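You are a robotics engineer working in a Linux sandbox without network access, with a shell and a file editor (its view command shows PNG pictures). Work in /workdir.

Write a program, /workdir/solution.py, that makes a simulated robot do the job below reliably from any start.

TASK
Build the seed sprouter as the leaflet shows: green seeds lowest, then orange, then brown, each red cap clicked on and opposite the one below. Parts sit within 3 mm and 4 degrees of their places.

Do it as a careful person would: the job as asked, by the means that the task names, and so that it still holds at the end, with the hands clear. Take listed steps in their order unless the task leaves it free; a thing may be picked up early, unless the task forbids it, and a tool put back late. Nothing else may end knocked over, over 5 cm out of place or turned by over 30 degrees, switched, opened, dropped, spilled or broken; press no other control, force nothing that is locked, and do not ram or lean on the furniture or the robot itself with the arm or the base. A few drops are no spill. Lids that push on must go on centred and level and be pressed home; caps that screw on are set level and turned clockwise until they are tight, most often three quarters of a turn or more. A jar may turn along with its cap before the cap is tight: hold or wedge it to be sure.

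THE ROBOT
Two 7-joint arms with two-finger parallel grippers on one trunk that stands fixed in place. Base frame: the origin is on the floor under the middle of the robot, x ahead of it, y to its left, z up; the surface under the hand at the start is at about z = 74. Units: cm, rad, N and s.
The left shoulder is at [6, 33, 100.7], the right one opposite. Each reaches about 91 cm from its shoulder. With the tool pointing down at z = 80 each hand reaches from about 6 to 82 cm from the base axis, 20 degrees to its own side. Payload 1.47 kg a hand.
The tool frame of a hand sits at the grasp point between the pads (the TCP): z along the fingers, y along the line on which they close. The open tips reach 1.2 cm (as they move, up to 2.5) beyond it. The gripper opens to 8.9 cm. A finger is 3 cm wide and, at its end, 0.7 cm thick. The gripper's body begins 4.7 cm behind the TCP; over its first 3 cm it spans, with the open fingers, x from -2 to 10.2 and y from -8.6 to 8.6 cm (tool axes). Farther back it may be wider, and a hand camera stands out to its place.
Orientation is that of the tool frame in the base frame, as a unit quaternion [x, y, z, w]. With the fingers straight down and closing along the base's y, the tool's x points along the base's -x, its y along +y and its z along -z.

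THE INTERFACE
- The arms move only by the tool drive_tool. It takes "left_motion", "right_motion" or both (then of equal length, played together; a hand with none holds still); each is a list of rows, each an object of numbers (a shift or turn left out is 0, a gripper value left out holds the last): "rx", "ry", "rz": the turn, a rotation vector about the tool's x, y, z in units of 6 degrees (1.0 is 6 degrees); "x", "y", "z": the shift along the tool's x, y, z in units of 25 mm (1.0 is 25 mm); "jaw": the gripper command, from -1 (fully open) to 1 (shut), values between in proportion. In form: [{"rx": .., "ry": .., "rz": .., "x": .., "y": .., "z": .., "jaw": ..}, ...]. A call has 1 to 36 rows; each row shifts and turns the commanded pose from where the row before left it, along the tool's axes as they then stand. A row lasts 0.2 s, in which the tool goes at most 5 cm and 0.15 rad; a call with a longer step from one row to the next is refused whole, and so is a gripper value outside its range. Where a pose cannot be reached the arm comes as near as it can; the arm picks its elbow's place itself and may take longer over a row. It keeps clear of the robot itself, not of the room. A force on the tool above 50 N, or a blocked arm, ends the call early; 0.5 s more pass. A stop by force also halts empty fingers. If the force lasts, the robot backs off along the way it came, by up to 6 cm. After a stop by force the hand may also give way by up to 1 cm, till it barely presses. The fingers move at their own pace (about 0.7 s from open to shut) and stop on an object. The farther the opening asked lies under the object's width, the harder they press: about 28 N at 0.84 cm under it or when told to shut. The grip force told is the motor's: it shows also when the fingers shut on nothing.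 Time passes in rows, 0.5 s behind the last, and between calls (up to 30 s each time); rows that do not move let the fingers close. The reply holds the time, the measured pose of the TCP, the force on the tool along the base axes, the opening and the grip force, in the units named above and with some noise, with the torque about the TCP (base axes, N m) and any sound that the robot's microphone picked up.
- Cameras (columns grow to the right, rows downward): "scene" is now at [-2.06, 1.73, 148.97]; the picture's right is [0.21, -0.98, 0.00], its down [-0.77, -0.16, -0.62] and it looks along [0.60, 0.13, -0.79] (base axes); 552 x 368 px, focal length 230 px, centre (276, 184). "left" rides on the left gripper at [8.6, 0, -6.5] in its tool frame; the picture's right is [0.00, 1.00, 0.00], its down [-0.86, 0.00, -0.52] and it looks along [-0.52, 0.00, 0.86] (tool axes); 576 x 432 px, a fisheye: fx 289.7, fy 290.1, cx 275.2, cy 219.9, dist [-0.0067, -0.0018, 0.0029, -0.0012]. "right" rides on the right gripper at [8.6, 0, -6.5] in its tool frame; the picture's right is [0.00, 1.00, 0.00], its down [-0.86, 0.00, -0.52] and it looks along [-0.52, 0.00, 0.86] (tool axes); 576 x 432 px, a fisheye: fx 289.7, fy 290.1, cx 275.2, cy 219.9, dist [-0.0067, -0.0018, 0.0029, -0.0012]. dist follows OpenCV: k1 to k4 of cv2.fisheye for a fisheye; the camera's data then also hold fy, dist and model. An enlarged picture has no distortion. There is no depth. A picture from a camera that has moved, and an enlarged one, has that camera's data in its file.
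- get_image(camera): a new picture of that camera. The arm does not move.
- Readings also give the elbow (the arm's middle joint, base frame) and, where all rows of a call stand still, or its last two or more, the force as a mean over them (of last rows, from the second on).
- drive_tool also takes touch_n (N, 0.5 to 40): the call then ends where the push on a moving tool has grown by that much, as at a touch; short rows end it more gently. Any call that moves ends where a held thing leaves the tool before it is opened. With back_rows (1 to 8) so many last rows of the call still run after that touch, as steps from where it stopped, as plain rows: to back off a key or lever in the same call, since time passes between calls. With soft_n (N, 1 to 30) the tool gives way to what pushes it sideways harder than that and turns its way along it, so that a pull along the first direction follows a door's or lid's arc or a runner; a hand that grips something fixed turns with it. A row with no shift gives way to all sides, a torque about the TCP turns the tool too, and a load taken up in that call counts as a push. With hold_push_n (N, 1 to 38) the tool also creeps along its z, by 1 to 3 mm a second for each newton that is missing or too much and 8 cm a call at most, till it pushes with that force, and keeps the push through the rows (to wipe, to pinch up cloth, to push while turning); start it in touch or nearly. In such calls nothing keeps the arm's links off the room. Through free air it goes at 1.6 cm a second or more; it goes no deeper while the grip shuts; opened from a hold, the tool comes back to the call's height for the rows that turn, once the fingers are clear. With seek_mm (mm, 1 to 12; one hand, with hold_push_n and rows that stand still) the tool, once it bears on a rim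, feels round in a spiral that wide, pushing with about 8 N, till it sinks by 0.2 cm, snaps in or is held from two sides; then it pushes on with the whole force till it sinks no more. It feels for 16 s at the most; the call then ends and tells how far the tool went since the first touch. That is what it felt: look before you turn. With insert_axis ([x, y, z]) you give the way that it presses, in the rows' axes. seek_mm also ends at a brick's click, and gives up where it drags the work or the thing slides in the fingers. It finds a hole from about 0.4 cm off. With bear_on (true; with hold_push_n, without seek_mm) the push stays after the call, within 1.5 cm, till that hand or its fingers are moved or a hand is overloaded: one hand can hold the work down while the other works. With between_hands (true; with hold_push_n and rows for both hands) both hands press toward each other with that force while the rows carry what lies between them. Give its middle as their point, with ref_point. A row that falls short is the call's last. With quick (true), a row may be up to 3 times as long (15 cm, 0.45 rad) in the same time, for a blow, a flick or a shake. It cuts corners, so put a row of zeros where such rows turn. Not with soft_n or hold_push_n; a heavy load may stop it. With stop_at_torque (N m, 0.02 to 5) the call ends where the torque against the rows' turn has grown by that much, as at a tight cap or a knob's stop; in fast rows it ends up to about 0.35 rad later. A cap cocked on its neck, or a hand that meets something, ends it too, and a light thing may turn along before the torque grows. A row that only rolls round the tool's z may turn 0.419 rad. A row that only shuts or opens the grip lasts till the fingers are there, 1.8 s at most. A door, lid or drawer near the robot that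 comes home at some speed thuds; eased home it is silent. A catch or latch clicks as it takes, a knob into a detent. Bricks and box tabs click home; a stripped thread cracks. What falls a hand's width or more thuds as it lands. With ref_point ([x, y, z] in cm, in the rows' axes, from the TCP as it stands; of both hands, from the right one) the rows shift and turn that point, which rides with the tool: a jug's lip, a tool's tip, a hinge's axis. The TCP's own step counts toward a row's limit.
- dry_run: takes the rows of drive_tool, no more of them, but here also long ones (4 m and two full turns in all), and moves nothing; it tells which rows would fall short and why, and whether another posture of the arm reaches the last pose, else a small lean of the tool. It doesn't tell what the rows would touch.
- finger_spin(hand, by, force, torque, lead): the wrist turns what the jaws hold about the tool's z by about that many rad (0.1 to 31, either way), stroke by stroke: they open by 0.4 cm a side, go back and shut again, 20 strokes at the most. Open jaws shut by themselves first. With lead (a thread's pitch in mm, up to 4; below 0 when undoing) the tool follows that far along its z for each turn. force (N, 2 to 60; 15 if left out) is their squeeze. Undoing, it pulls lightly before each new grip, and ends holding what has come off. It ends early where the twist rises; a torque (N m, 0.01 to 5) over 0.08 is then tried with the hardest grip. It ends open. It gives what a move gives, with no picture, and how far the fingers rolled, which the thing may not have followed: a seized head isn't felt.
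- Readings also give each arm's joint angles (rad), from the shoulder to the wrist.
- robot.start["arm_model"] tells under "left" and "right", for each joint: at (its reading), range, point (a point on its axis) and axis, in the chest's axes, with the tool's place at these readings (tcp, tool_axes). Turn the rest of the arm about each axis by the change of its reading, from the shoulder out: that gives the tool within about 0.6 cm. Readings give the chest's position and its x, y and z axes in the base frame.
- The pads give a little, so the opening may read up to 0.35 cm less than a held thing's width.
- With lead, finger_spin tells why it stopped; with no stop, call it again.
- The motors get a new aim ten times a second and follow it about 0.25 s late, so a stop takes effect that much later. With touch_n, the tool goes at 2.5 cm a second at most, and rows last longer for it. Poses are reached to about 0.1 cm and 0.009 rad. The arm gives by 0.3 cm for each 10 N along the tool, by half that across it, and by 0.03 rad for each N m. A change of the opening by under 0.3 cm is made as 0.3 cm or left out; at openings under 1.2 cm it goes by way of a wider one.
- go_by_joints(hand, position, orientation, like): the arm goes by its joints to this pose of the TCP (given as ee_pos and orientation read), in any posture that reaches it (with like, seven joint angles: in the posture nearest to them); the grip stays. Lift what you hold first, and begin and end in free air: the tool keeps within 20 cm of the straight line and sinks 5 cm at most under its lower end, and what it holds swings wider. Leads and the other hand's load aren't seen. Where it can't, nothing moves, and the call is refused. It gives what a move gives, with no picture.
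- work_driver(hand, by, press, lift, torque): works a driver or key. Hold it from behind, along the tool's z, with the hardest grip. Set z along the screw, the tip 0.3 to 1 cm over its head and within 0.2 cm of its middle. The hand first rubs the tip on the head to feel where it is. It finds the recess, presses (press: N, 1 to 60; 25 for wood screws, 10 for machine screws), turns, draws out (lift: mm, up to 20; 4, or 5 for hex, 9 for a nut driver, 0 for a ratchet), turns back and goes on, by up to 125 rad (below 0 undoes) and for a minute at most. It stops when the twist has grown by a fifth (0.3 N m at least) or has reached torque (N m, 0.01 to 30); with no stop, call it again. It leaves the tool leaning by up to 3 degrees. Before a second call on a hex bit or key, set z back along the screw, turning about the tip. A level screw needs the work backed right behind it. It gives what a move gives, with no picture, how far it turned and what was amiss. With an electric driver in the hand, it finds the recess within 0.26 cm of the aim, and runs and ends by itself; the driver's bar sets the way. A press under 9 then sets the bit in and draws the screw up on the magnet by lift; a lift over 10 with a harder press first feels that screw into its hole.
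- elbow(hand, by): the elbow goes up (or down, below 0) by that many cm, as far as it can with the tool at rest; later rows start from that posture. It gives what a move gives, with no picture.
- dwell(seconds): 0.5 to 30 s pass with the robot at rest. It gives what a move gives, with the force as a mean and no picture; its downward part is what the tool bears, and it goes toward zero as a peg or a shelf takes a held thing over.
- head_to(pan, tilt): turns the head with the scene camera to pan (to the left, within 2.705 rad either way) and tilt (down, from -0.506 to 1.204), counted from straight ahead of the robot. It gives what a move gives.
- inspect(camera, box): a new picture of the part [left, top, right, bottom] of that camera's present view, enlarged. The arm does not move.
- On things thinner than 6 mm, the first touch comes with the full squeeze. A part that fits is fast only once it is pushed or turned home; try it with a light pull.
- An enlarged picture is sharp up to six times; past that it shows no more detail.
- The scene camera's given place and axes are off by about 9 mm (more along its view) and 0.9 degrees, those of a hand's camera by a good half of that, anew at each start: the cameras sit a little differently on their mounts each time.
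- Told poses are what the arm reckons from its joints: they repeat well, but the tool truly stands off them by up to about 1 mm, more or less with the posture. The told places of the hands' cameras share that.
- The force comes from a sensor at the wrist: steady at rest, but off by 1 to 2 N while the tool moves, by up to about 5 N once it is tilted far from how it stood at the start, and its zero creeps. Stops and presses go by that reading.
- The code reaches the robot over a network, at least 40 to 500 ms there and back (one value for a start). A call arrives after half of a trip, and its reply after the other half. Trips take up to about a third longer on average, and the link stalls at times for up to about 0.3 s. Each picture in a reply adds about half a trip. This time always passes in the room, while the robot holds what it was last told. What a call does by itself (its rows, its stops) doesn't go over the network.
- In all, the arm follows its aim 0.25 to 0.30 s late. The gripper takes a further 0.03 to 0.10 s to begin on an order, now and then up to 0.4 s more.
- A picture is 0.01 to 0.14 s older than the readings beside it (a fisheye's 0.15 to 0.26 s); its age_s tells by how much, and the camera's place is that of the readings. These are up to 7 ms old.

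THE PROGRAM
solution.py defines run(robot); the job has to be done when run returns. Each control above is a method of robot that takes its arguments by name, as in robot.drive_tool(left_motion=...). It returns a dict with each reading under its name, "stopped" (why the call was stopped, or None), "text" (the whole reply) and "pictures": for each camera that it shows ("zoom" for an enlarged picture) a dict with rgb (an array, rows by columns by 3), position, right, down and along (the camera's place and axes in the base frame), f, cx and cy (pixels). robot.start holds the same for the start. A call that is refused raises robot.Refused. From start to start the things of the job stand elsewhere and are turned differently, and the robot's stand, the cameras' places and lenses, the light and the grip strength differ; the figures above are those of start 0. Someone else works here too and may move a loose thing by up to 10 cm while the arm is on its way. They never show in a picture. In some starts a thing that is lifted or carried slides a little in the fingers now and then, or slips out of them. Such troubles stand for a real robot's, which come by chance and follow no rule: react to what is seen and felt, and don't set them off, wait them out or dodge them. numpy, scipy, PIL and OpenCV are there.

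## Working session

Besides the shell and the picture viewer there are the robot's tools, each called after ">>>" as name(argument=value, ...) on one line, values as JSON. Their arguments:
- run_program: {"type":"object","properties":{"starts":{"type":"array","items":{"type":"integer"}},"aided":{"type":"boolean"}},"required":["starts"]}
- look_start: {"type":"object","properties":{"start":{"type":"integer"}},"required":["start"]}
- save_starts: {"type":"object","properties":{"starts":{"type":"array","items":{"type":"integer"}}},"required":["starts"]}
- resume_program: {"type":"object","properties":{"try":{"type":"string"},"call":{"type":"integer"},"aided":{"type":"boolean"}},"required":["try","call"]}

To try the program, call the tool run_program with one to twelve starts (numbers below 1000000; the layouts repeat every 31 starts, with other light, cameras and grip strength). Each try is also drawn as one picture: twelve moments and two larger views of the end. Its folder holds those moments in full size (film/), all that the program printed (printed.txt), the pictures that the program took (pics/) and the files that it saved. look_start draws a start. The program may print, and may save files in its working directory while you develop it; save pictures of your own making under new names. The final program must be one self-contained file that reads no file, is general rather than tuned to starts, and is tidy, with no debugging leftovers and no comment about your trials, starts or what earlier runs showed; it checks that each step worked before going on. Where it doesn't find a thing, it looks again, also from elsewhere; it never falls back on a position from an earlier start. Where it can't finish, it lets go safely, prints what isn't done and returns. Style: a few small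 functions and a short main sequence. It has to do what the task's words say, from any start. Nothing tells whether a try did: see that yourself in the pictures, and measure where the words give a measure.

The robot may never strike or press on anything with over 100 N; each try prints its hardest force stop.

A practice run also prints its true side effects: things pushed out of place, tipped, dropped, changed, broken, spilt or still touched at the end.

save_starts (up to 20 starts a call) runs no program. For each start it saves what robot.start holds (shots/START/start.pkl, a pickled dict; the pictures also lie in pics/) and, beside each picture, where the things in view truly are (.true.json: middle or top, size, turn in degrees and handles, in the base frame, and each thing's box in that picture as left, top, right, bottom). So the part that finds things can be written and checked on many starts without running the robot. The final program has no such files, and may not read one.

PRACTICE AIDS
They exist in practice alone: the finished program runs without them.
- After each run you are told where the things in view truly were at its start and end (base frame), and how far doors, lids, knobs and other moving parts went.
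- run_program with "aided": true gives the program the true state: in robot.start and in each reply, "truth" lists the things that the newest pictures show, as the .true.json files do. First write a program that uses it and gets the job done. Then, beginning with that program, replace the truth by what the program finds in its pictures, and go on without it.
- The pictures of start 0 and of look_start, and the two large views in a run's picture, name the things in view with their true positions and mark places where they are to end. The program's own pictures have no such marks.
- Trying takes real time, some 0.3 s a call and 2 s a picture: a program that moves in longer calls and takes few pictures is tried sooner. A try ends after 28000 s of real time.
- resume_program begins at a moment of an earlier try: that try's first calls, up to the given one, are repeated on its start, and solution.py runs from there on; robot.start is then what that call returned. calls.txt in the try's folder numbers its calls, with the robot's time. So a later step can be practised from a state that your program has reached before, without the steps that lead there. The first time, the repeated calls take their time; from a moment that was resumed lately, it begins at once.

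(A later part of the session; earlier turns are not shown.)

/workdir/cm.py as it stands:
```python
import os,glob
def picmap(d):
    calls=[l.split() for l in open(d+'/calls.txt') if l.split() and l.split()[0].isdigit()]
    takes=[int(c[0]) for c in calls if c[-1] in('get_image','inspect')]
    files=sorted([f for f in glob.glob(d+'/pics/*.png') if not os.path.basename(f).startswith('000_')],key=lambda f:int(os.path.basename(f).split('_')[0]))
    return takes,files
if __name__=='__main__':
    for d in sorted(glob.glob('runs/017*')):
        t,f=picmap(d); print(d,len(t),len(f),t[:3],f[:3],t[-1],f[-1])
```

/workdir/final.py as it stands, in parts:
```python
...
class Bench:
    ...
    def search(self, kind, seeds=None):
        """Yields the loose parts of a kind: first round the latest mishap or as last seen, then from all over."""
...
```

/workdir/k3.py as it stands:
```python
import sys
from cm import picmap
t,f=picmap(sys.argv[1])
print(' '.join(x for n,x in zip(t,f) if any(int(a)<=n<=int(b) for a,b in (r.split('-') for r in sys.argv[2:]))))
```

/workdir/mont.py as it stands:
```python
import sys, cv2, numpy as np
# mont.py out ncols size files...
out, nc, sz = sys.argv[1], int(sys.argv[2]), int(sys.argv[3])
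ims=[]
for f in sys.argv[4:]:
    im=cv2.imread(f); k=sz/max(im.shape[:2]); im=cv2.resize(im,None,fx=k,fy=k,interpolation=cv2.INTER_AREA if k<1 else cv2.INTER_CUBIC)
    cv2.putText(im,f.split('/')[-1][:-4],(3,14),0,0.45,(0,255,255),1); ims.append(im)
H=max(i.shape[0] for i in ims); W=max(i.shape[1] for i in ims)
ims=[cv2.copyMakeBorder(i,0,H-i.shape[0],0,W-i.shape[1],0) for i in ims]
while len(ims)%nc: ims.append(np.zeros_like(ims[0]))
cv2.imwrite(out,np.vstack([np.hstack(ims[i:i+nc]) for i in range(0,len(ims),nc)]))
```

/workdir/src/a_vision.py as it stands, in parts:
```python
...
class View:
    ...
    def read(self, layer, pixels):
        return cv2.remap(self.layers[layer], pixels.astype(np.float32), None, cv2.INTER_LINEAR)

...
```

```bash
cd /workdir && cat src/c_arm.py; grep -v -e press -e ' low ' runs/025_start54/log.txt | awk '$1>=195 && $1<=300' | cut -c1-230
```

```text
# ---------------------------------------------------------------- arms

class Arm:
    FLIP = np.array([-1, 1, -1])                        # between the hand's axes and the tool's
    POSTURE = [0.4, -0.5, -0.4, 2.4, -0.2, 1.3, -1.3]   # joints with the elbow up, far from their limits

    def __init__(self, robot, side):
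        self.robot, self.side, self.sign = robot, side, 1 if side == 'left' else -1
        model = robot.start['arm_model'][side]
        self.shoulder, self.limits = np.add(model['point'][0], robot.start['chest position']), np.array(model['range'])
        self.home = frame(33, self.sign * 45, 104, self.sign * 120)
        self.mount, self.snapped = np.zeros(6), False
        self.load = self.origin = None   # the part held, in the hand's frame, and the hand's pose when it took it
        self.gape = 6.0                  # the opening with which the fingers came to their load
        self.read(robot.start)

    def read(self, reply):
        self.hand = frame(*reply[self.side + '_ee_pos'])
        self.hand[:3, :3] = Rotation.from_quat(reply[self.side + '_orientation']).as_matrix() * self.FLIP
        self.opening, self.joints = reply[self.side + '_opening'], np.array(reply[self.side + '_joint angles'])
        self.force = np.array(reply.get(self.side + '_mean force', reply[self.side + '_wrist_force']))
        self.snapped |= any('heard' in line and 'snap' in line for line in reply['text'].splitlines())
        return reply['stopped']

    def held(self):
        return self.load._replace(frame=self.hand @ self.load.frame)

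    def body(self, opening):
        """Points of the fingers and load, and with a margin of the palm, camera and wrist, in the hand's frame."""
        knuckles = 6 + 0.42 * opening
        bulk = [(frame(), np.array([-3.3, -knuckles, 3.3]), np.array([3.3, knuckles, 9])),
                (frame(), np.array([-11.5, -2.5, 5]), np.array([0, 2.5, 12])), block(frame(), 6, 7.5, 19)]
        return points_in(finger_boxes(frame(), opening) + bulk + (boxes_of(self.load) if self.load else []))

    def twist(self, hand):
        """The hand's yaw from the line shoulder to hand, counted the way the wrist can turn."""
        twist = self.sign * (heading(hand[:2, 0]) - heading(hand[:2, 3] - self.shoulder[:2]))
        mid = 180 + (np.degrees(self.joints[6]) if hand is self.hand else 3)
        return (twist - mid + 180) % 360 + mid - 180

    def strain(self, hand):
        """How awkward a pose is: under 1 is easy, infinite is out of reach."""
        x, y, z = apply(inv(hand), self.shoulder)
        span, twist = np.hypot(z - 24.7, np.hypot(x, y) - 7.6), self.twist(hand)
        if not (20 < span < 63.8 and 25 < twist < 345):
            return np.inf
        return ((span - 44) / 16) ** 4 + ((twist - 180) / 135) ** 4

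    def path(self, goals, step, turn):
        hands = []
        for start, goal in zip([self.hand, *goals], goals):
            ends = [pose_of(start), pose_of(goal)]
            for pose, hand in zip(ends, (start, goal)):
                pose[3] = heading(hand[:2, 3] - self.shoulder[:2]) + self.sign * self.twist(hand)
            change = ends[1] - ends[0]
            count = int(max(norm(change[:3]) / step, norm(change[3:]) / turn)) + 1
            hands += [frame(*pose) for pose in np.linspace(*ends, count + 1)[1:]]
        return hands

    def rows(self, hands):
        rows = []
        for here, there in zip([self.hand, *hands], hands):
            delta = inv(here) @ there
            spin = Rotation.from_matrix(delta[:3, :3]).as_rotvec(degrees=True)
            numbers = np.r_[delta[:3, 3] * self.FLIP / 2.5, spin * self.FLIP / 6]
            rows.append(dict(zip(('x', 'y', 'z', 'rx', 'ry', 'rz'), numbers.tolist())))
        return rows

    def drive(self, rows, **options):
        """Plays the rows. Gives the reason if they were stopped."""
        for first in range(0, len(rows), 36):
            try:
                stopped = self.read(self.robot.drive_tool(**{self.side + '_motion': rows[first:first + 36]}, **options))
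            except self.robot.Refused as refusal:
                raise Mishap(f'a move of the {self.side} arm was refused') from refusal
            if stopped and self.load and 'left the tool' in stopped:
                lost, self.load = self.load, None
                raise Mishap(f'the {lost.kind} slipped out of the fingers')
            if stopped:
                return stopped

    def move(self, *goals):
        """Goes through the goals and comes to rest at the last."""
        for way in (goals, goals[-1:], goals[-1:]):
            stopped = self.drive(self.rows(self.path(way, 3.0, 6.5)) + [{}] * 2)
            if stopped:
                raise Mishap(f'the {self.side} arm was stopped: {stopped}')
            if np.abs(self.hand - goals[-1]).max() < 0.3:
                return
        raise Mishap(f'the {self.side} arm fell short')

    def creep(self, goals, step, force):
        return self.drive(self.rows(self.path(goals, step, 1.0)), touch_n=force)

    def feel(self, goal, step=0.2, force=3.5):
        """Goes slowly down toward goal until it touches twice at the same height. Gives the height left to go."""
        for _ in range(4):
            height = self.hand[2, 3]
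            if not self.creep([goal], step, force) or height - self.hand[2, 3] < 0.25:
                break
        return self.hand[2, 3] - goal[2, 3]

    def rise(self, by):
        self.drive(self.rows(self.path([raised(self.hand, 1), raised(self.hand, by)], 1.0, 2.0)) + [{}])

    def set_jaws(self, opening):
        self.drive([{'jaw': 1 - 2 * opening / 8.9}])

    def release(self):
        self.load = None
        self.set_jaws(self.gape)
        self.rise(HOVER)

    def can_follow(self, *goals):
        try:
            reply = self.robot.dry_run(**{self.side + '_motion': self.rows(self.path(goals, 25, 60))})
        except self.robot.Refused:
            return False
        return not any('fall short' in key for key in reply)

    def is_cramped(self):
        """Whether the wrist has flipped over or a joint of the shoulder is near its end."""
        return self.joints[5] < 0 or np.abs(self.limits - self.joints[:, None])[:3].min() < 0.5

    def relax(self):
        """At home, brings the joints back to their easy posture."""
        if np.abs(self.joints - self.POSTURE).max() > 0.8:
            turn = Rotation.from_matrix(self.home[:3, :3] * self.FLIP).as_quat()
            with suppress(self.robot.Refused):
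                self.read(self.robot.go_by_joints(hand=self.side, position=self.home[:3, 3].tolist(),
                                                  orientation=turn.tolist(), like=self.POSTURE))

    def view(self, blinds=()):
        blinds = [*blinds, *finger_boxes(self.hand, self.opening)]
        return View(self.robot.get_image(camera=self.side)['pictures'][self.side], self.mount, blinds)

    def view_of(self, part):
        """A picture to fit part to: an enlarged one for a cap."""
        if part.kind != 'cap':
            return self.view()
        lens = dict(self.robot.start['pictures'][self.side], position=apply(self.hand, CAMERA))
        lens['right'], lens['down'], lens['along'] = CAMERA_AXES @ self.hand[:3, :3].T
        aim = View(lens, self.mount)
        half = max(3 / aim.pixel_size(middle(part)), 48)
        pixel = np.clip(aim.project(middle(part)), half, np.array(lens['rgb'].shape[1::-1]) - half)
        box = [int(edge) for edge in (*(pixel - half), *(pixel + half))]
        return View(self.robot.inspect(camera=self.side, box=box)['pictures']['zoom'], self.mount)

    def lookout(self, eye, tilt, twist):
        """A hand pose with about this twist that puts the camera at eye, or as near to it as the arm gets."""
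        for back in range(0, 30, 4):
            place = eye + np.r_[(self.shoulder - eye)[:2] * back / apart(eye, self.shoulder), 0]
            hands = [frame(*place, yaw, tilt) @ frame(*-CAMERA) for yaw in range(0, 360, 15)]
            for hand in sorted(hands, key=lambda h: self.strain(h) + abs(self.twist(h) - twist) / 60)[:3]:
                if np.isfinite(self.strain(hand)) and self.can_follow(hand):
                    return hand
        raise Mishap(f'the {self.side} camera cannot be brought there')
 197  < inspect = tier(62.63 17.83 84.13 | 89.6 0.0 -0.3) err[ 0.03 -0.07 -0.07] -0.4 tt0
 197 > install cap None
 200   < scan [71.4 -7.2 75.6] = (left, view) c58,-25 c71,-7 gb72,-18 go74,1 l73,37
 201  < study = cap(71.20 -7.16 75.81 | -155.4 89.0 0.0) err[-0.   -0.06  0.11] -2.4 tt89
 201  < plan = None
 204   < scan (44, 4) = (left, view) c58,-25 c71,-7 gb72,-18 go74,1 l73,37
 204   < plan = None
 206   < plan = right grip[ -2.1  -0.    1.5   0.  -77.    0. ] goal[ 40.8   2.8  75.3 -67.8  89.   -2.3]
 209    fit KNOWN cap(71.12 -7.34 75.84 | -155.5 89.0 0.0) err[-0.08 -0.24  0.14] -2.5 tt89 share 1.00 step [-0.08 -0.17  0.03 -0.09 -0.03  0.01]
 211    < feel [  70.8   -7.5   77.9 -155.5   12.     0. ] = -0.05 off [-0.02 -0.05] F [0.2 0.  0. ]
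 215    ~ drive_tool stopped in row 10 (right hand): the held thing left the tool
 215    !! MISHAP set_down the cap slipped out of the fingers
 219  < inspect = None
 222  < scan (54.53, -2.45) = (left, view) c57,-25 c56,-6 gb72,-18 go74,1 l73,37
 225   < scan [55.92 -5.81 75.6 ] = (left, view) c58,-25 c56,-6 gb72,-18 go74,1 l73,37
 226  < study = cap(55.86 -5.87 75.81 | -133.4 88.8 0.0) err[-0.04 -0.07  0.11] 5.6 tt88
 226  < plan = None
 229   < scan (44, 4) = (left, view) c56,-6 c58,-25 gb72,-18 go74,1 l73,37
 231   < plan = right grip[  -1.9   -0.     2.1 -179.9   73.8   -0. ] goal[ 40.4   0.9  74.6 104.9  12.8  -0. ]
 234    fit KNOWN cap(55.66 -5.90 75.74 | -133.4 88.8 0.0) err[-0.24 -0.1   0.04] 5.6 tt88 share 1.00 step [-0.19 -0.03 -0.07 -0.   -0.    0.01]
 236    < feel [ 55.1  -6.5  77.7  46.6 -15.    0. ] = -0.07 off [-0.01 -0.07] F [-1.1 -0.2  1.6]
 240    ~ drive_tool stopped in row 36 (right hand): the held thing left the tool
 240    !! MISHAP set_down the cap slipped out of the fingers
 244  < inspect = None
 247  < scan (42.13, -1.10) = (left, view) c43,4 c58,-25 gb72,-18 go74,1 l73,37
 250   < scan [42.51  4.32 75.6 ] = (left, view) c43,4 c58,-25 gb72,-18 go74,1 l73,37
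 251  < study = cap(42.47 4.49 74.81 | 168.5 88.9 0.0) err[-0.03 -0.01 -0.09] 5.5 tt88
 251  < plan = None
 254   < scan (44, 4) = (left, view) c43,4 c58,-25 gb72,-18 go74,1 l73,37
 256   < plan = right grip[  -1.9   -0.     2.1 -180.    73.9    0. ] goal[ 39.3  -1.4  74.6 120.   12.9  -0. ]
 259    fit KNOWN cap(42.47 4.49 74.81 | 168.5 88.9 0.0) err[ 7.97 -2.71 -0.09] 14.5 tt88 share 0.00 step [ 0.  0.  0.  0.  0. -0.]
 259    !! MISHAP take the cap is no longer where it was seen
 263  < inspect = None
 266  < scan (41.44, 4.69) = (left, view) c35,7 c58,-25 gb72,-18 go74,1 l73,37
 269   < scan [34.73  7.06 75.6 ] = (left, view) c35,7 c58,-25 gb72,-18 go74,1 l73,37
 270  < study = cap(34.49 7.15 74.76 | 159.0 88.9 0.0) err[-0.01 -0.05 -0.14] 5.0 tt88
 270  < plan = None
 273   < scan (44, 4) = (left, view) c35,7 c58,-25 gb72,-18 go74,1 l73,37
 275   < plan = right grip[  -1.9   -0.     2.1 -179.9   73.9    0. ] goal[ 39.    1.4  74.6 119.9  12.9  -0. ]
 279    fit KNOWN cap(34.46 7.12 74.85 | 159.0 89.0 0.0) err[-0.04 -0.08 -0.05] 5.0 tt88 share 1.00 step [-0.03 -0.02  0.09 -0.07 -0.02 -0.01]
 282    < feel [ 33.7   7.4  76.8 -21.  -15.   -0. ] = 0.02 off [-0.01 -0.04] F [-0.2  0.   0.2]
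 286    ~ drive_tool stopped in row 6 (right hand): the held thing left the tool
 286    !! MISHAP set_down the cap slipped out of the fingers
 287   ~ drive_tool None heard: thud, thud, thud
 290  < inspect = None
 293  < scan (36.95, 3.47) = (left, view) c58,-25 gb72,-18 go74,1 l73,37
 297   < scan [ 57.54 -24.75  75.6 ] = (right, view) c57,-25 gb72,-18 go74,1 l73,37
 298   kerb [ 57.3 -25.3  74.   89.5   0.    0. ] [ 3.44 -4.   -5.  ]
 298  < study = cap(57.34 -25.32 74.88 | -23.8 88.8 0.0) err[-0.16 -0.12 -0.02] 5.2 tt88
 298  < plan = None
```

```bash
cd /workdir && sed -n '200,292p' runs/025_start54/calls.txt | cut -c1-200; cat dev.py | head -80
```

```text
200 417.9 s get_image
201 420.7 s inspect
202 421.6 s dry_run
203 425.5 s drive_tool
204 425.6 s get_image
205 432.5 s drive_tool
206 432.6 s dry_run
207 433.4 s drive_tool
208 439.3 s drive_tool
209 439.4 s inspect
210 440.7 s drive_tool
211 445.6 s drive_tool
212 446.8 s drive_tool
213 447.8 s drive_tool
214 450.3 s drive_tool
215 452.8 s drive_tool
216 458.2 s drive_tool
217 458.3 s dry_run
218 463.2 s drive_tool
219 463.3 s get_image
220 463.7 s dry_run
221 467.1 s drive_tool
222 467.2 s get_image
223 469.3 s dry_run
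224 471.8 s drive_tool
225 471.9 s get_image
226 474.1 s inspect
227 475.2 s dry_run
228 478.1 s drive_tool
229 478.2 s get_image
230 485.2 s drive_tool
231 485.4 s dry_run
232 486.6 s drive_tool
233 494.5 s drive_tool
234 494.6 s inspect
235 495.9 s drive_tool
236 500.8 s drive_tool
237 502.0 s drive_tool
238 503.1 s drive_tool
239 505.5 s drive_tool
240 513.2 s drive_tool
241 518.5 s drive_tool
242 518.6 s dry_run
243 523.0 s drive_tool
244 523.1 s get_image
245 523.6 s dry_run
246 527.5 s drive_tool
247 527.6 s get_image
248 529.3 s dry_run
249 531.6 s drive_tool
250 531.7 s get_image
251 533.7 s inspect
252 535.0 s dry_run
253 537.1 s drive_tool
254 537.2 s get_image
255 544.4 s drive_tool
256 544.5 s dry_run
257 545.5 s drive_tool
258 551.2 s drive_tool
259 551.3 s inspect
260 557.0 s drive_tool
261 557.1 s dry_run
262 561.4 s drive_tool
263 561.5 s get_image
264 561.9 s dry_run
265 565.3 s drive_tool
266 565.4 s get_image
267 567.5 s dry_run
268 570.3 s drive_tool
269 570.4 s get_image
270 572.6 s inspect
271 573.5 s dry_run
272 576.4 s drive_tool
273 576.5 s get_image
274 583.7 s drive_tool
275 583.8 s dry_run
276 584.6 s drive_tool
277 590.3 s drive_tool
278 591.6 s drive_tool
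279 591.7 s inspect
280 593.0 s drive_tool
281 598.0 s drive_tool
282 598.8 s drive_tool
283 600.0 s drive_tool
284 601.1 s drive_tool
285 603.5 s drive_tool
286 605.4 s drive_tool
287 610.9 s drive_tool
288 611.0 s dry_run
289 615.8 s drive_tool
290 615.9 s get_image
291 616.4 s dry_run
292 620.2 s drive_tool


# ---- development logging (not part of the final program)
import pickle, time, traceback
_run = run
_LOG = open('log.txt', 'w', buffering=1)
_S = dict(truth=[], n=0, depth=0, t=0)
_KIND = {'drip bowl': 'bowl', 'sprouting tier': 'tier', 'sprouter lid': 'lid', 'bean seed grid': 'grid', 'lentil seed grid': 'grid', 'radish seed grid': 'grid', 'siphon cap': 'cap'}
np.set_printoptions(suppress=True, linewidth=200)
def _f(x):
    if isinstance(x, Part):
        p = pose_of(x.frame); m = middle(x)
        if x.kind == 'cap': p[3:] = heading(x.frame[:, 2]), lean(x.frame), 0
        s = f"{x.kind}{':' + x.seeds if x.seeds else ''}({m[0]:.2f} {m[1]:.2f} {m[2]:.2f} | {p[3]:.1f} {p[4]:.1f} {p[5]:.1f})"
        ts = [t for t in _S['truth'] if _KIND.get(t['name']) == x.kind]
        if ts and m[2] > 50:
            t = min(ts, key=lambda t: norm(m - t['centre']))
            s += f" err{np.round(m - t['centre'], 2)} {(p[3] - t['yaw'] + 45) % 90 - 45:.1f} tt{t['tilt']}"
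        return s
    if isinstance(x, Plan): return f"{x.arm.side} grip{_f(x.grip.frame)} goal{_f(x.goal)}"
    if isinstance(x, Arm): return x.side
    if isinstance(x, View): return 'view'
    if isinstance(x, np.ndarray): return str(np.round(pose_of(x), 1) if x.shape == (4, 4) else np.round(x, 2))
    if isinstance(x, (float, np.floating)): return f'{x:.2f}'
    if isinstance(x, tuple): return '(' + ', '.join(map(_f, x)) + ')'
    if isinstance(x, list): return f'[{len(x)}]'
    if callable(x): return ''
    return str(x)
def _log(*a): print(f"{_S['n']:4d} " + ' ' * _S['depth'] + ' '.join(map(_f, a)), file=_LOG)
def _wrap(cls, name, before=True, extra=None):
    fn = getattr(cls, name)
    def w(self, *a, **k):
        if before: _log('>', name, *a)
        _S['depth'] += 1
        try: r = fn(self, *a, **k)
        except Mishap as e:
            if not hasattr(e, 'logged'): _log('!! MISHAP', name, e); e.logged = 1
            raise
        finally: _S['depth'] -= 1
        if name not in ('take', 'fit_in', 'set_down') and (r is not None or extra or not before): _log('<', name, *(a if before is False else ()), '=', r, *(extra(self, *a) if extra else ()))
        return r
    setattr(cls, name, w)
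for _n in ('install', 'click_cap'): _wrap(Builder, _n)
_take = Builder.take
_PLANT = dict(cap=0, grid=0)
def _t(s, plan, part):
    _take(s, plan, part); arm = plan.arm; level = round((s.rim.frame[2, 3] - 77.8) / 4)
    key = (part.kind, level); _PLANT.setdefault(key, _PLANT.get(part.kind, 0))
    if _PLANT[key] > 0 and arm.side == 'left':
        _PLANT[key] -= 1; R = _RNG
        if part.kind == 'cap': at = frame(yaw=90 * R.integers(4)) @ (frame(4.4, R.choice([4.4, 3.8, R.uniform(-4, 4)]), 5.3) if R.random() < 0.7 else frame(7.3, R.uniform(-5, 5), 5.3))
        else: at = frame(*R.uniform(-2.5, 2.5, 2), 7)
        spot = (s.rim.frame @ at)[:3, 3]
        hands = [frame(*spot, R.uniform(0, 360), R.uniform(0, 24)) @ frame(z=3.2) for _ in range(6)]
        s.travel(arm, min(hands, key=arm.strain)); arm.release(); _log('~ PLANTED', part.kind, at[:2, 3])
        raise Mishap('TEST plant')
Builder.take = _t
for _n in ('study', 'plan', 'inspect', 'take', 'restage', 'fit_in', 'set_down', 'rake'): _wrap(Builder, _n, None)
_wrap(Builder, 'calibrate', False, lambda s, arm, *a: (arm.mount,))
_wrap(Builder, 'scan', False, lambda s, *a: (' '.join(f"{t.kind[0]}{(t.seeds or '')[:1]}{middle(t)[0]:.0f},{middle(t)[1]:.0f}" for t in s.things),))
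_wrap(Arm, 'feel', False, lambda s, g, *a: ('off', (s.hand - g)[:2, 3], 'F', s.force))
_creep = Arm.creep
def _c(s, goals, *a):
    r = _creep(s, goals, *a)
    if len(goals) > 1: _log('hook', str(r)[:60], 'off', (s.hand - goals[-1])[:3, 3], 'F', s.force)
    return r
Arm.creep = _c
_kerbs = kerbs_by
def kerbs_by(view, cap):
    r = _kerbs(view, cap)
    if r: _log('kerb', r[0][0], r[0][1])
    return r
def _wrist(start, side, joints):
    m = start['arm_model'][side]; p = np.array(m['point'][5], float)
    for i in range(4, -1, -1):
        p = Rotation.from_rotvec(np.array(m['axis'][i]) * (joints[i] - m['at'][i])).apply(p - m['point'][i]) + m['point'][i]
    return p + start['chest position']
_fit = fit
def fit(view, part, doubt, about=None):
    r = _fit(view, part, doubt, about)
```

```bash
cd /workdir && python3 mont.py a.png 3 560 $(python3 k3.py runs/025_start54 262-294); ls runs/025_start54/pics | head -5; grep -n TABLE src/a_vision.py | head -20; grep -n "HOVER =" src/*.py; sed -n '/^def bare_spots/,/^def /p' src/a_vision.py
```

```text
000_left.json
000_left.png
000_right.json
000_right.png
000_scene.json
30:TABLE, BOARD = 74.0, 74.8
451:    toward = frame(*middle(cap)[:2], TABLE, heading(board.mean(0)))
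482:    points = view.ground(TABLE, SIGHT, 0.5)
src/a_vision.py:39:HOVER = 6.5                 # height at which a hand comes to and leaves its work
def bare_spots(view, radius):
    """Points with nothing but one even surface within radius, each with its brightness."""
    points = view.ground(TABLE, SIGHT, 0.5)
    tone = np.log(blur(view.sample('rgb', points), 0.8) + 10)
    even = (norm(np.gradient(tone, axis=(0, 1)), axis=0).max(-1) < 0.05) & view.sees(points)
    room = cv2.distanceTransform(np.pad(even, 1).astype(np.uint8), cv2.DIST_L2, 5)[1:-1, 1:-1] * 0.5
    return [(points[i, j], np.exp(tone[i, j].mean()) / 255)
            for i, j in np.argwhere(room > radius) if i % 5 == 0 and j % 5 == 0]


def solve_mount(sightings):
```

View /workdir/a.png

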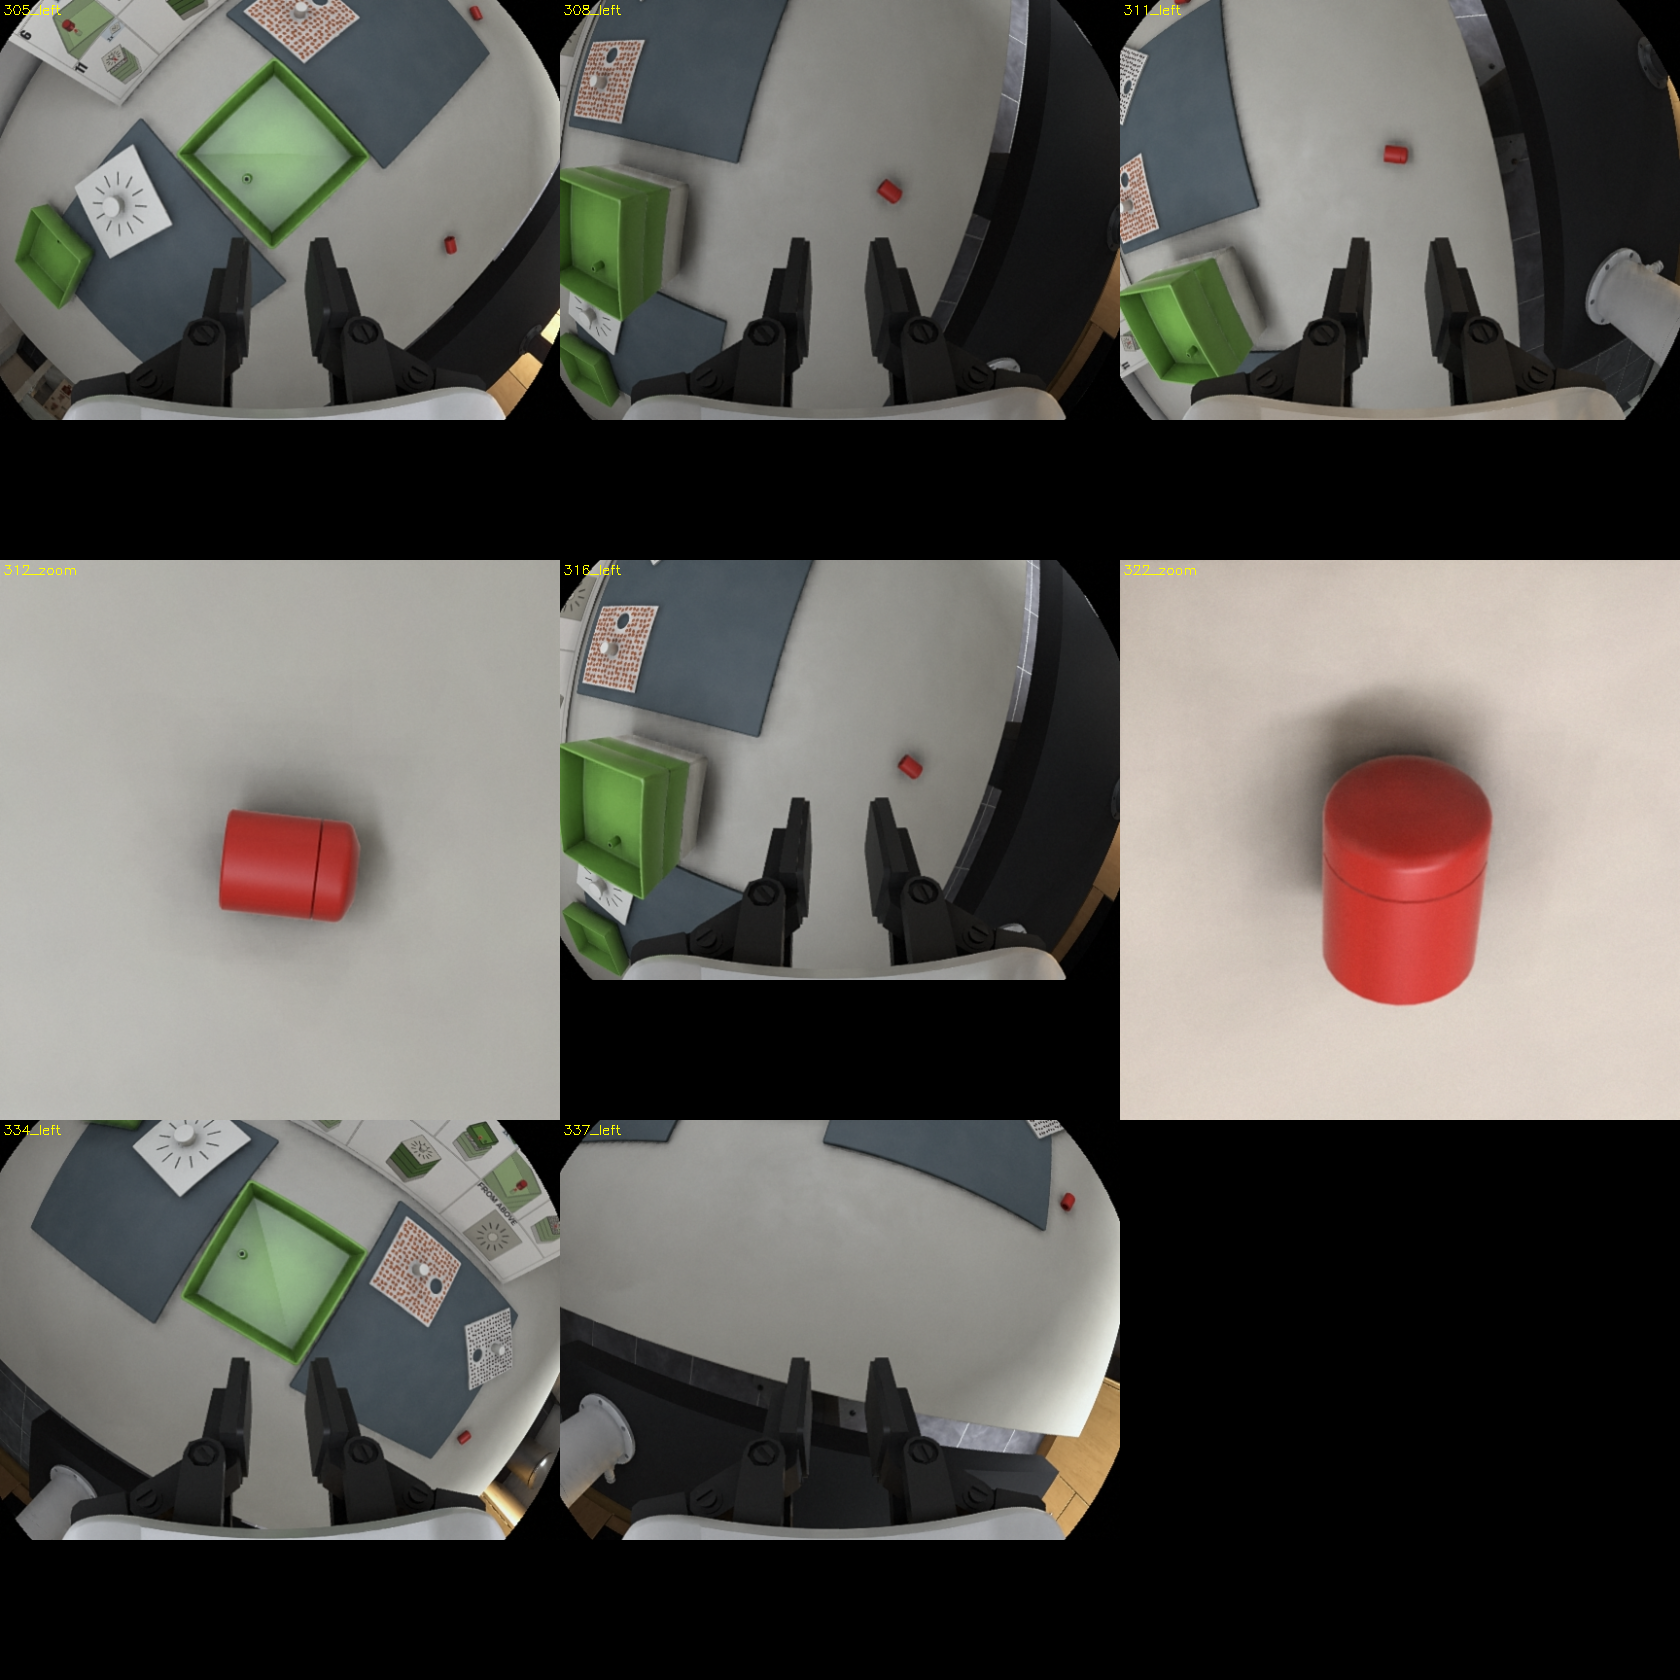

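```bash
cd /workdir && for d in runs/01[5-9]_* runs/02[0-5]_*; do [ -f $d/log.txt ] && { n=$(grep -c "left the tool" $d/log.txt); echo -n "$(basename $d):$n "; }; done; echo; cat runs/02[0-5]_*/log.txt | grep -e "MISHAP.*slipped" | awk '{$1="";print}' | sort | uniq -c; grep -l thud runs/0[12]*/log.txt | wc -l; grep -h "thud" runs/02[0-5]_*/log.txt | head -30
```

```text
015_start10:3 015_start11:4 015_start12:3 015_start13:0 015_start14:2 015_start32:0 015_start4:0 015_start8:0 015_start9:0 016_start14:0 016_start33:1 016_start34:0 016_start36:3 016_start37:1 016_start38:0 016_start46:0 016_start9:0 017_start14:2 017_start37:6 017_start39:3 017_start41:1 018_start14:1 018_start37:3 018_start39:0 018_start41:0 019_start62:0 019_start63:0 019_start64:0 019_start65:0 019_start67:1 019_start69:1 022_start101:2 022_start102:0 022_start103:0 022_start104:1 022_start105:1 022_start106:0 022_start107:0 022_start108:0 022_start93:3 022_start95:2 022_start97:0 022_start99:0 023_start125:0 023_start126:0 023_start127:0 023_start129:2 023_start131:0 023_start133:0 023_start135:0 023_start136:0 023_start137:0 023_start138:0 023_start139:2 023_start97:0 025_start19:0 025_start47:0 025_start48:1 025_start49:0 025_start50:2 025_start51:2 025_start52:0 025_start53:0 025_start54:3 025_start55:1 025_start56:0 025_start57:3 
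      2  !! MISHAP fit_in the cap slipped out of the fingers
      7  !! MISHAP fit_in the grid slipped out of the fingers
      1  !! MISHAP fit_in the lid slipped out of the fingers
      1  !! MISHAP fit_in the tier slipped out of the fingers
      6  !! MISHAP set_down the cap slipped out of the fingers
      1  !! MISHAP set_down the grid slipped out of the fingers
      1  !! MISHAP take the cap slipped out of the fingers
      4  !! MISHAP take the grid slipped out of the fingers
      2  !! MISHAP take the tier slipped out of the fingers
25
 305   ~ drive_tool stopped in row 8 (left hand): the held thing left the tool heard: thud
 376   ~ drive_tool stopped in row 7 (left hand): the held thing left the tool heard: thud
 455   ~ drive_tool stopped in row 15 (left hand): the held thing left the tool heard: thud
 481   ~ drive_tool stopped in row 13 (left hand): the held thing left the tool heard: thud
 601   ~ drive_tool stopped in row 9 (left hand): the held thing left the tool heard: thud
 126   ~ drive_tool stopped in row 4 (left hand): the held thing left the tool heard: thud
 287   ~ drive_tool None heard: thud, thud, thud
 205   ~ drive_tool stopped in row 11 (left hand): the held thing left the tool heard: thud
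 464   ~ drive_tool stopped in row 13 (left hand): the held thing left the tool heard: thud
```

```bash
cd /workdir && cat ld.py | head -40; ls shots | wc -l; grep -h "plan = right grip\[ *-1\.[89]" runs/02[35]_*/log.txt | sed 's/.*goal\[//' | awk '{print $1,$2}' | sort -n | awk '{printf "%s,%s ",$1,$2}'
```

```text
import json,glob,pickle,sys
exec(open('final.py').read())
np.set_printoptions(suppress=True,precision=2,linewidth=200)
def load(path,mount=np.zeros(6),blinds=()):
    j=json.load(open(path[:-4]+'.json')); j['rgb']=cv2.cvtColor(cv2.imread(path),cv2.COLOR_BGR2RGB)
    return View(j,np.array(mount,float),blinds)
def hand_of(v):
    h=np.eye(4); h[:3,:3]=(np.linalg.inv(CAMERA_AXES)@v.axes).T; h[:3,3]=v.place-h[:3,:3]@CAMERA; return h
def loadb(path,mount,opening=6,blinds=()):
    v=load(path,mount); v.blinds=[*blinds,*finger_boxes(hand_of(v),opening)]; return v
16
30.4,13.5 33.3,5.8 33.4,18.2 33.5,6.4 33.5,8.2 33.9,3.4 34.1,0.4 35.7,8.7 35.9,1.3 36.,0.9 36.,5. 36.,6.1 36.1,6.2 36.2,3.1 36.2,5.6 36.2,6. 36.3,-3.7 36.3,13.9 37.1,0.6 37.7,0.6 37.7,2. 38.,0.9 38.4,-1.3 38.4,-6.6 38.5,-2.6 38.5,-6.7 38.5,0.8 38.5,0.9 38.5,1.2 38.5,12.8 38.6,3.2 38.6,5.9 38.7,-1.3 38.7,-2. 38.7,0.6 38.8,1.3 38.8,1.3 38.9,-6.8 38.9,1.2 38.9,13.6 38.9,2.8 39.,0.2 39.,1.4 39.,2.9 39.1,-4.9 39.3,-1.4 39.4,-2.4 39.6,0.5 39.6,6.2 39.8,1.1 39.8,1.4 40.4,-1.3 40.4,0.9 40.4,1.2 40.5,2.2 40.6,-1.9 40.6,0.8 40.7,-0.5 40.7,0.1 40.7,1.6 40.8,0.7 40.8,1.7 40.8,3.1 40.8,5.6 40.9,0.3 40.9,0.7 41.,-1.2 41.,-2.2 41.,0.8 41.,1.2 41.1,-1.4 41.1,-1.5 41.1,-1.6 41.1,-1.8 41.1,-1.8 41.1,-6.8 41.2,0.8 41.3,-1.3 41.5,0.3 41.7,-2.1 43.,-1.2 43.1,0.7 43.5,0.9 43.7,-1.6 
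```

```bash
cd /workdir && cat > dr.py <<'E'
import glob,re,numpy as np
for f in sorted(glob.glob('runs/0[12]*/log.txt')):
    L=open(f).read().splitlines()
    for i,l in enumerate(L):
        if 'MISHAP' in l and ('cap slipped' in l or 'TEST' in l and 'cap' in l):
            # where the hand was, what was planned, next study
            plan=[x for x in L[:i] if '< plan = ' in x and 'None' not in x][-1:]
            nxt=L[i+1:i+14]
            sc=[x for x in nxt if re.search(r'< scan \(\d+\.\d+, -?\d+\.\d+\)',x)]
            st=[x for x in nxt if '< study = cap' in x]
            ins=[x for x in nxt[:3] if '< inspect = cap' in x]
            if not sc: print(f[5:-8],l.split()[0],'in stack' if ins else '?'); continue
            h=np.array(list(map(float,re.search(r'\((\d+\.\d+), (-?\d+\.\d+)\)',sc[0]).groups())))
            p=np.array(list(map(float,re.search(r'cap\((\S+) (\S+)',st[0]).groups()))) if st else np.full(2,np.nan)
            print(f[5:-8],l.split()[0],l.split()[3],plan[0].split()[4] if plan else '',h.round(0),p.round(0),'d=%.1f'%np.linalg.norm(p-h))
E
python3 dr.py
```

```text
012_start1 265 ?
012_start2 367 ?
014_start12 125 ?
014_start12 568 in stack
014_start15 105 ?
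014_start15 439 ?
014_start15 633 ?
014_start6 94 ?
014_start7 212 ?
015_start10 93 ?
015_start11 140 ?
015_start11 184 ?
015_start11 204 in stack
015_start11 464 ?
015_start12 385 ?
015_start12 417 ?
015_start14 323 ?
015_start14 403 ?
016_start33 259 set_down right [ 57. -17.] [ 59. -16.] d=2.7
016_start33 284 set_down right [ 55. -13.] [ 50. -16.] d=5.8
016_start33 309 set_down right [ 49. -14.] [ 42. -20.] d=9.8
016_start33 335 set_down right [ 42. -17.] [ 34. -16.] d=8.0
016_start33 410 fit_in left [58.  6.] [71.  0.] d=15.1
016_start33 603 take right [40.  0.] [42. -5.] d=5.8
016_start34 114 fit_in left [45. 22.] [61. -4.] d=31.0
016_start34 224 in stack
016_start34 415 fit_in left [45. 26.] [45. 12.] d=13.6
016_start36 297 take right [48. -6.] [50. -8.] d=2.9
016_start36 373 fit_in left [54.  7.] [67.  0.] d=14.8
016_start36 578 set_down left [74. 17.] [82. 22.] d=9.1
016_start36 627 set_down right [46. -1.] [ 49. -24.] d=23.2
016_start36 653 set_down right [ 47. -15.] [ 48. -18.] d=3.7
016_start36 705 set_down right [37. -0.] [42.  5.] d=7.5
016_start37 143 fit_in left [49. 18.] [48. 22.] d=4.8
016_start38 121 fit_in left [46. 10.] [34.  5.] d=12.9
016_start38 168 fit_in left [48. 14.] [41.  8.] d=8.6
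016_start46 272 set_down right [39. -8.] [43. -8.] d=3.8
016_start46 349 fit_in left [43. 18.] [35. 11.] d=10.4
016_start46 399 take right [38.  1.] [38.  9.] d=8.3
017_start37 357 set_down left [40. -1.] [ 34. -11.] d=11.7
017_start37 981 set_down right [38. -4.] [38. -4.] d=0.4
017_start37 1033 set_down right [41.  7.] [44.  4.] d=4.6
017_start37 1057 take left [43.  3.] [57. -9.] d=18.5
017_start41 288 in stack
018_start37 334 take left [41. -4.] [49. -9.] d=9.8
019_start62 127 take left [36.  5.] [36.  6.] d=0.2
019_start62 437 set_down right [39. -0.] [nan nan] d=nan
019_start63 234 take left [39.  0.] [39.  0.] d=0.2
019_start64 341 fit_in left [63. 27.] [ 54. -25.] d=53.0
019_start65 114 fit_in left [46. 25.] [45. 32.] d=6.4
019_start69 221 set_down right [40. -2.] [36. -5.] d=5.6
022_start101 222 set_down right [40. -2.] [ 42. -10.] d=8.2
022_start101 305 fit_in left [57. 30.] [ 61. -12.] d=42.2
022_start93 246 take right [ 42. -17.] [ 50. -27.] d=13.2
023_start139 126 fit_in left [56. 21.] [69. 15.] d=14.9
025_start50 375 set_down right [40. -6.] [ 44. -13.] d=8.1
025_start54 215 set_down right [55. -2.] [56. -6.] d=3.7
025_start54 240 set_down right [42. -1.] [42.  4.] d=5.6
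025_start54 286 set_down right [37.  3.] [ 57. -25.] d=35.3
025_start57 98 set_down right [39. -1.] [31.  5.] d=9.8
```

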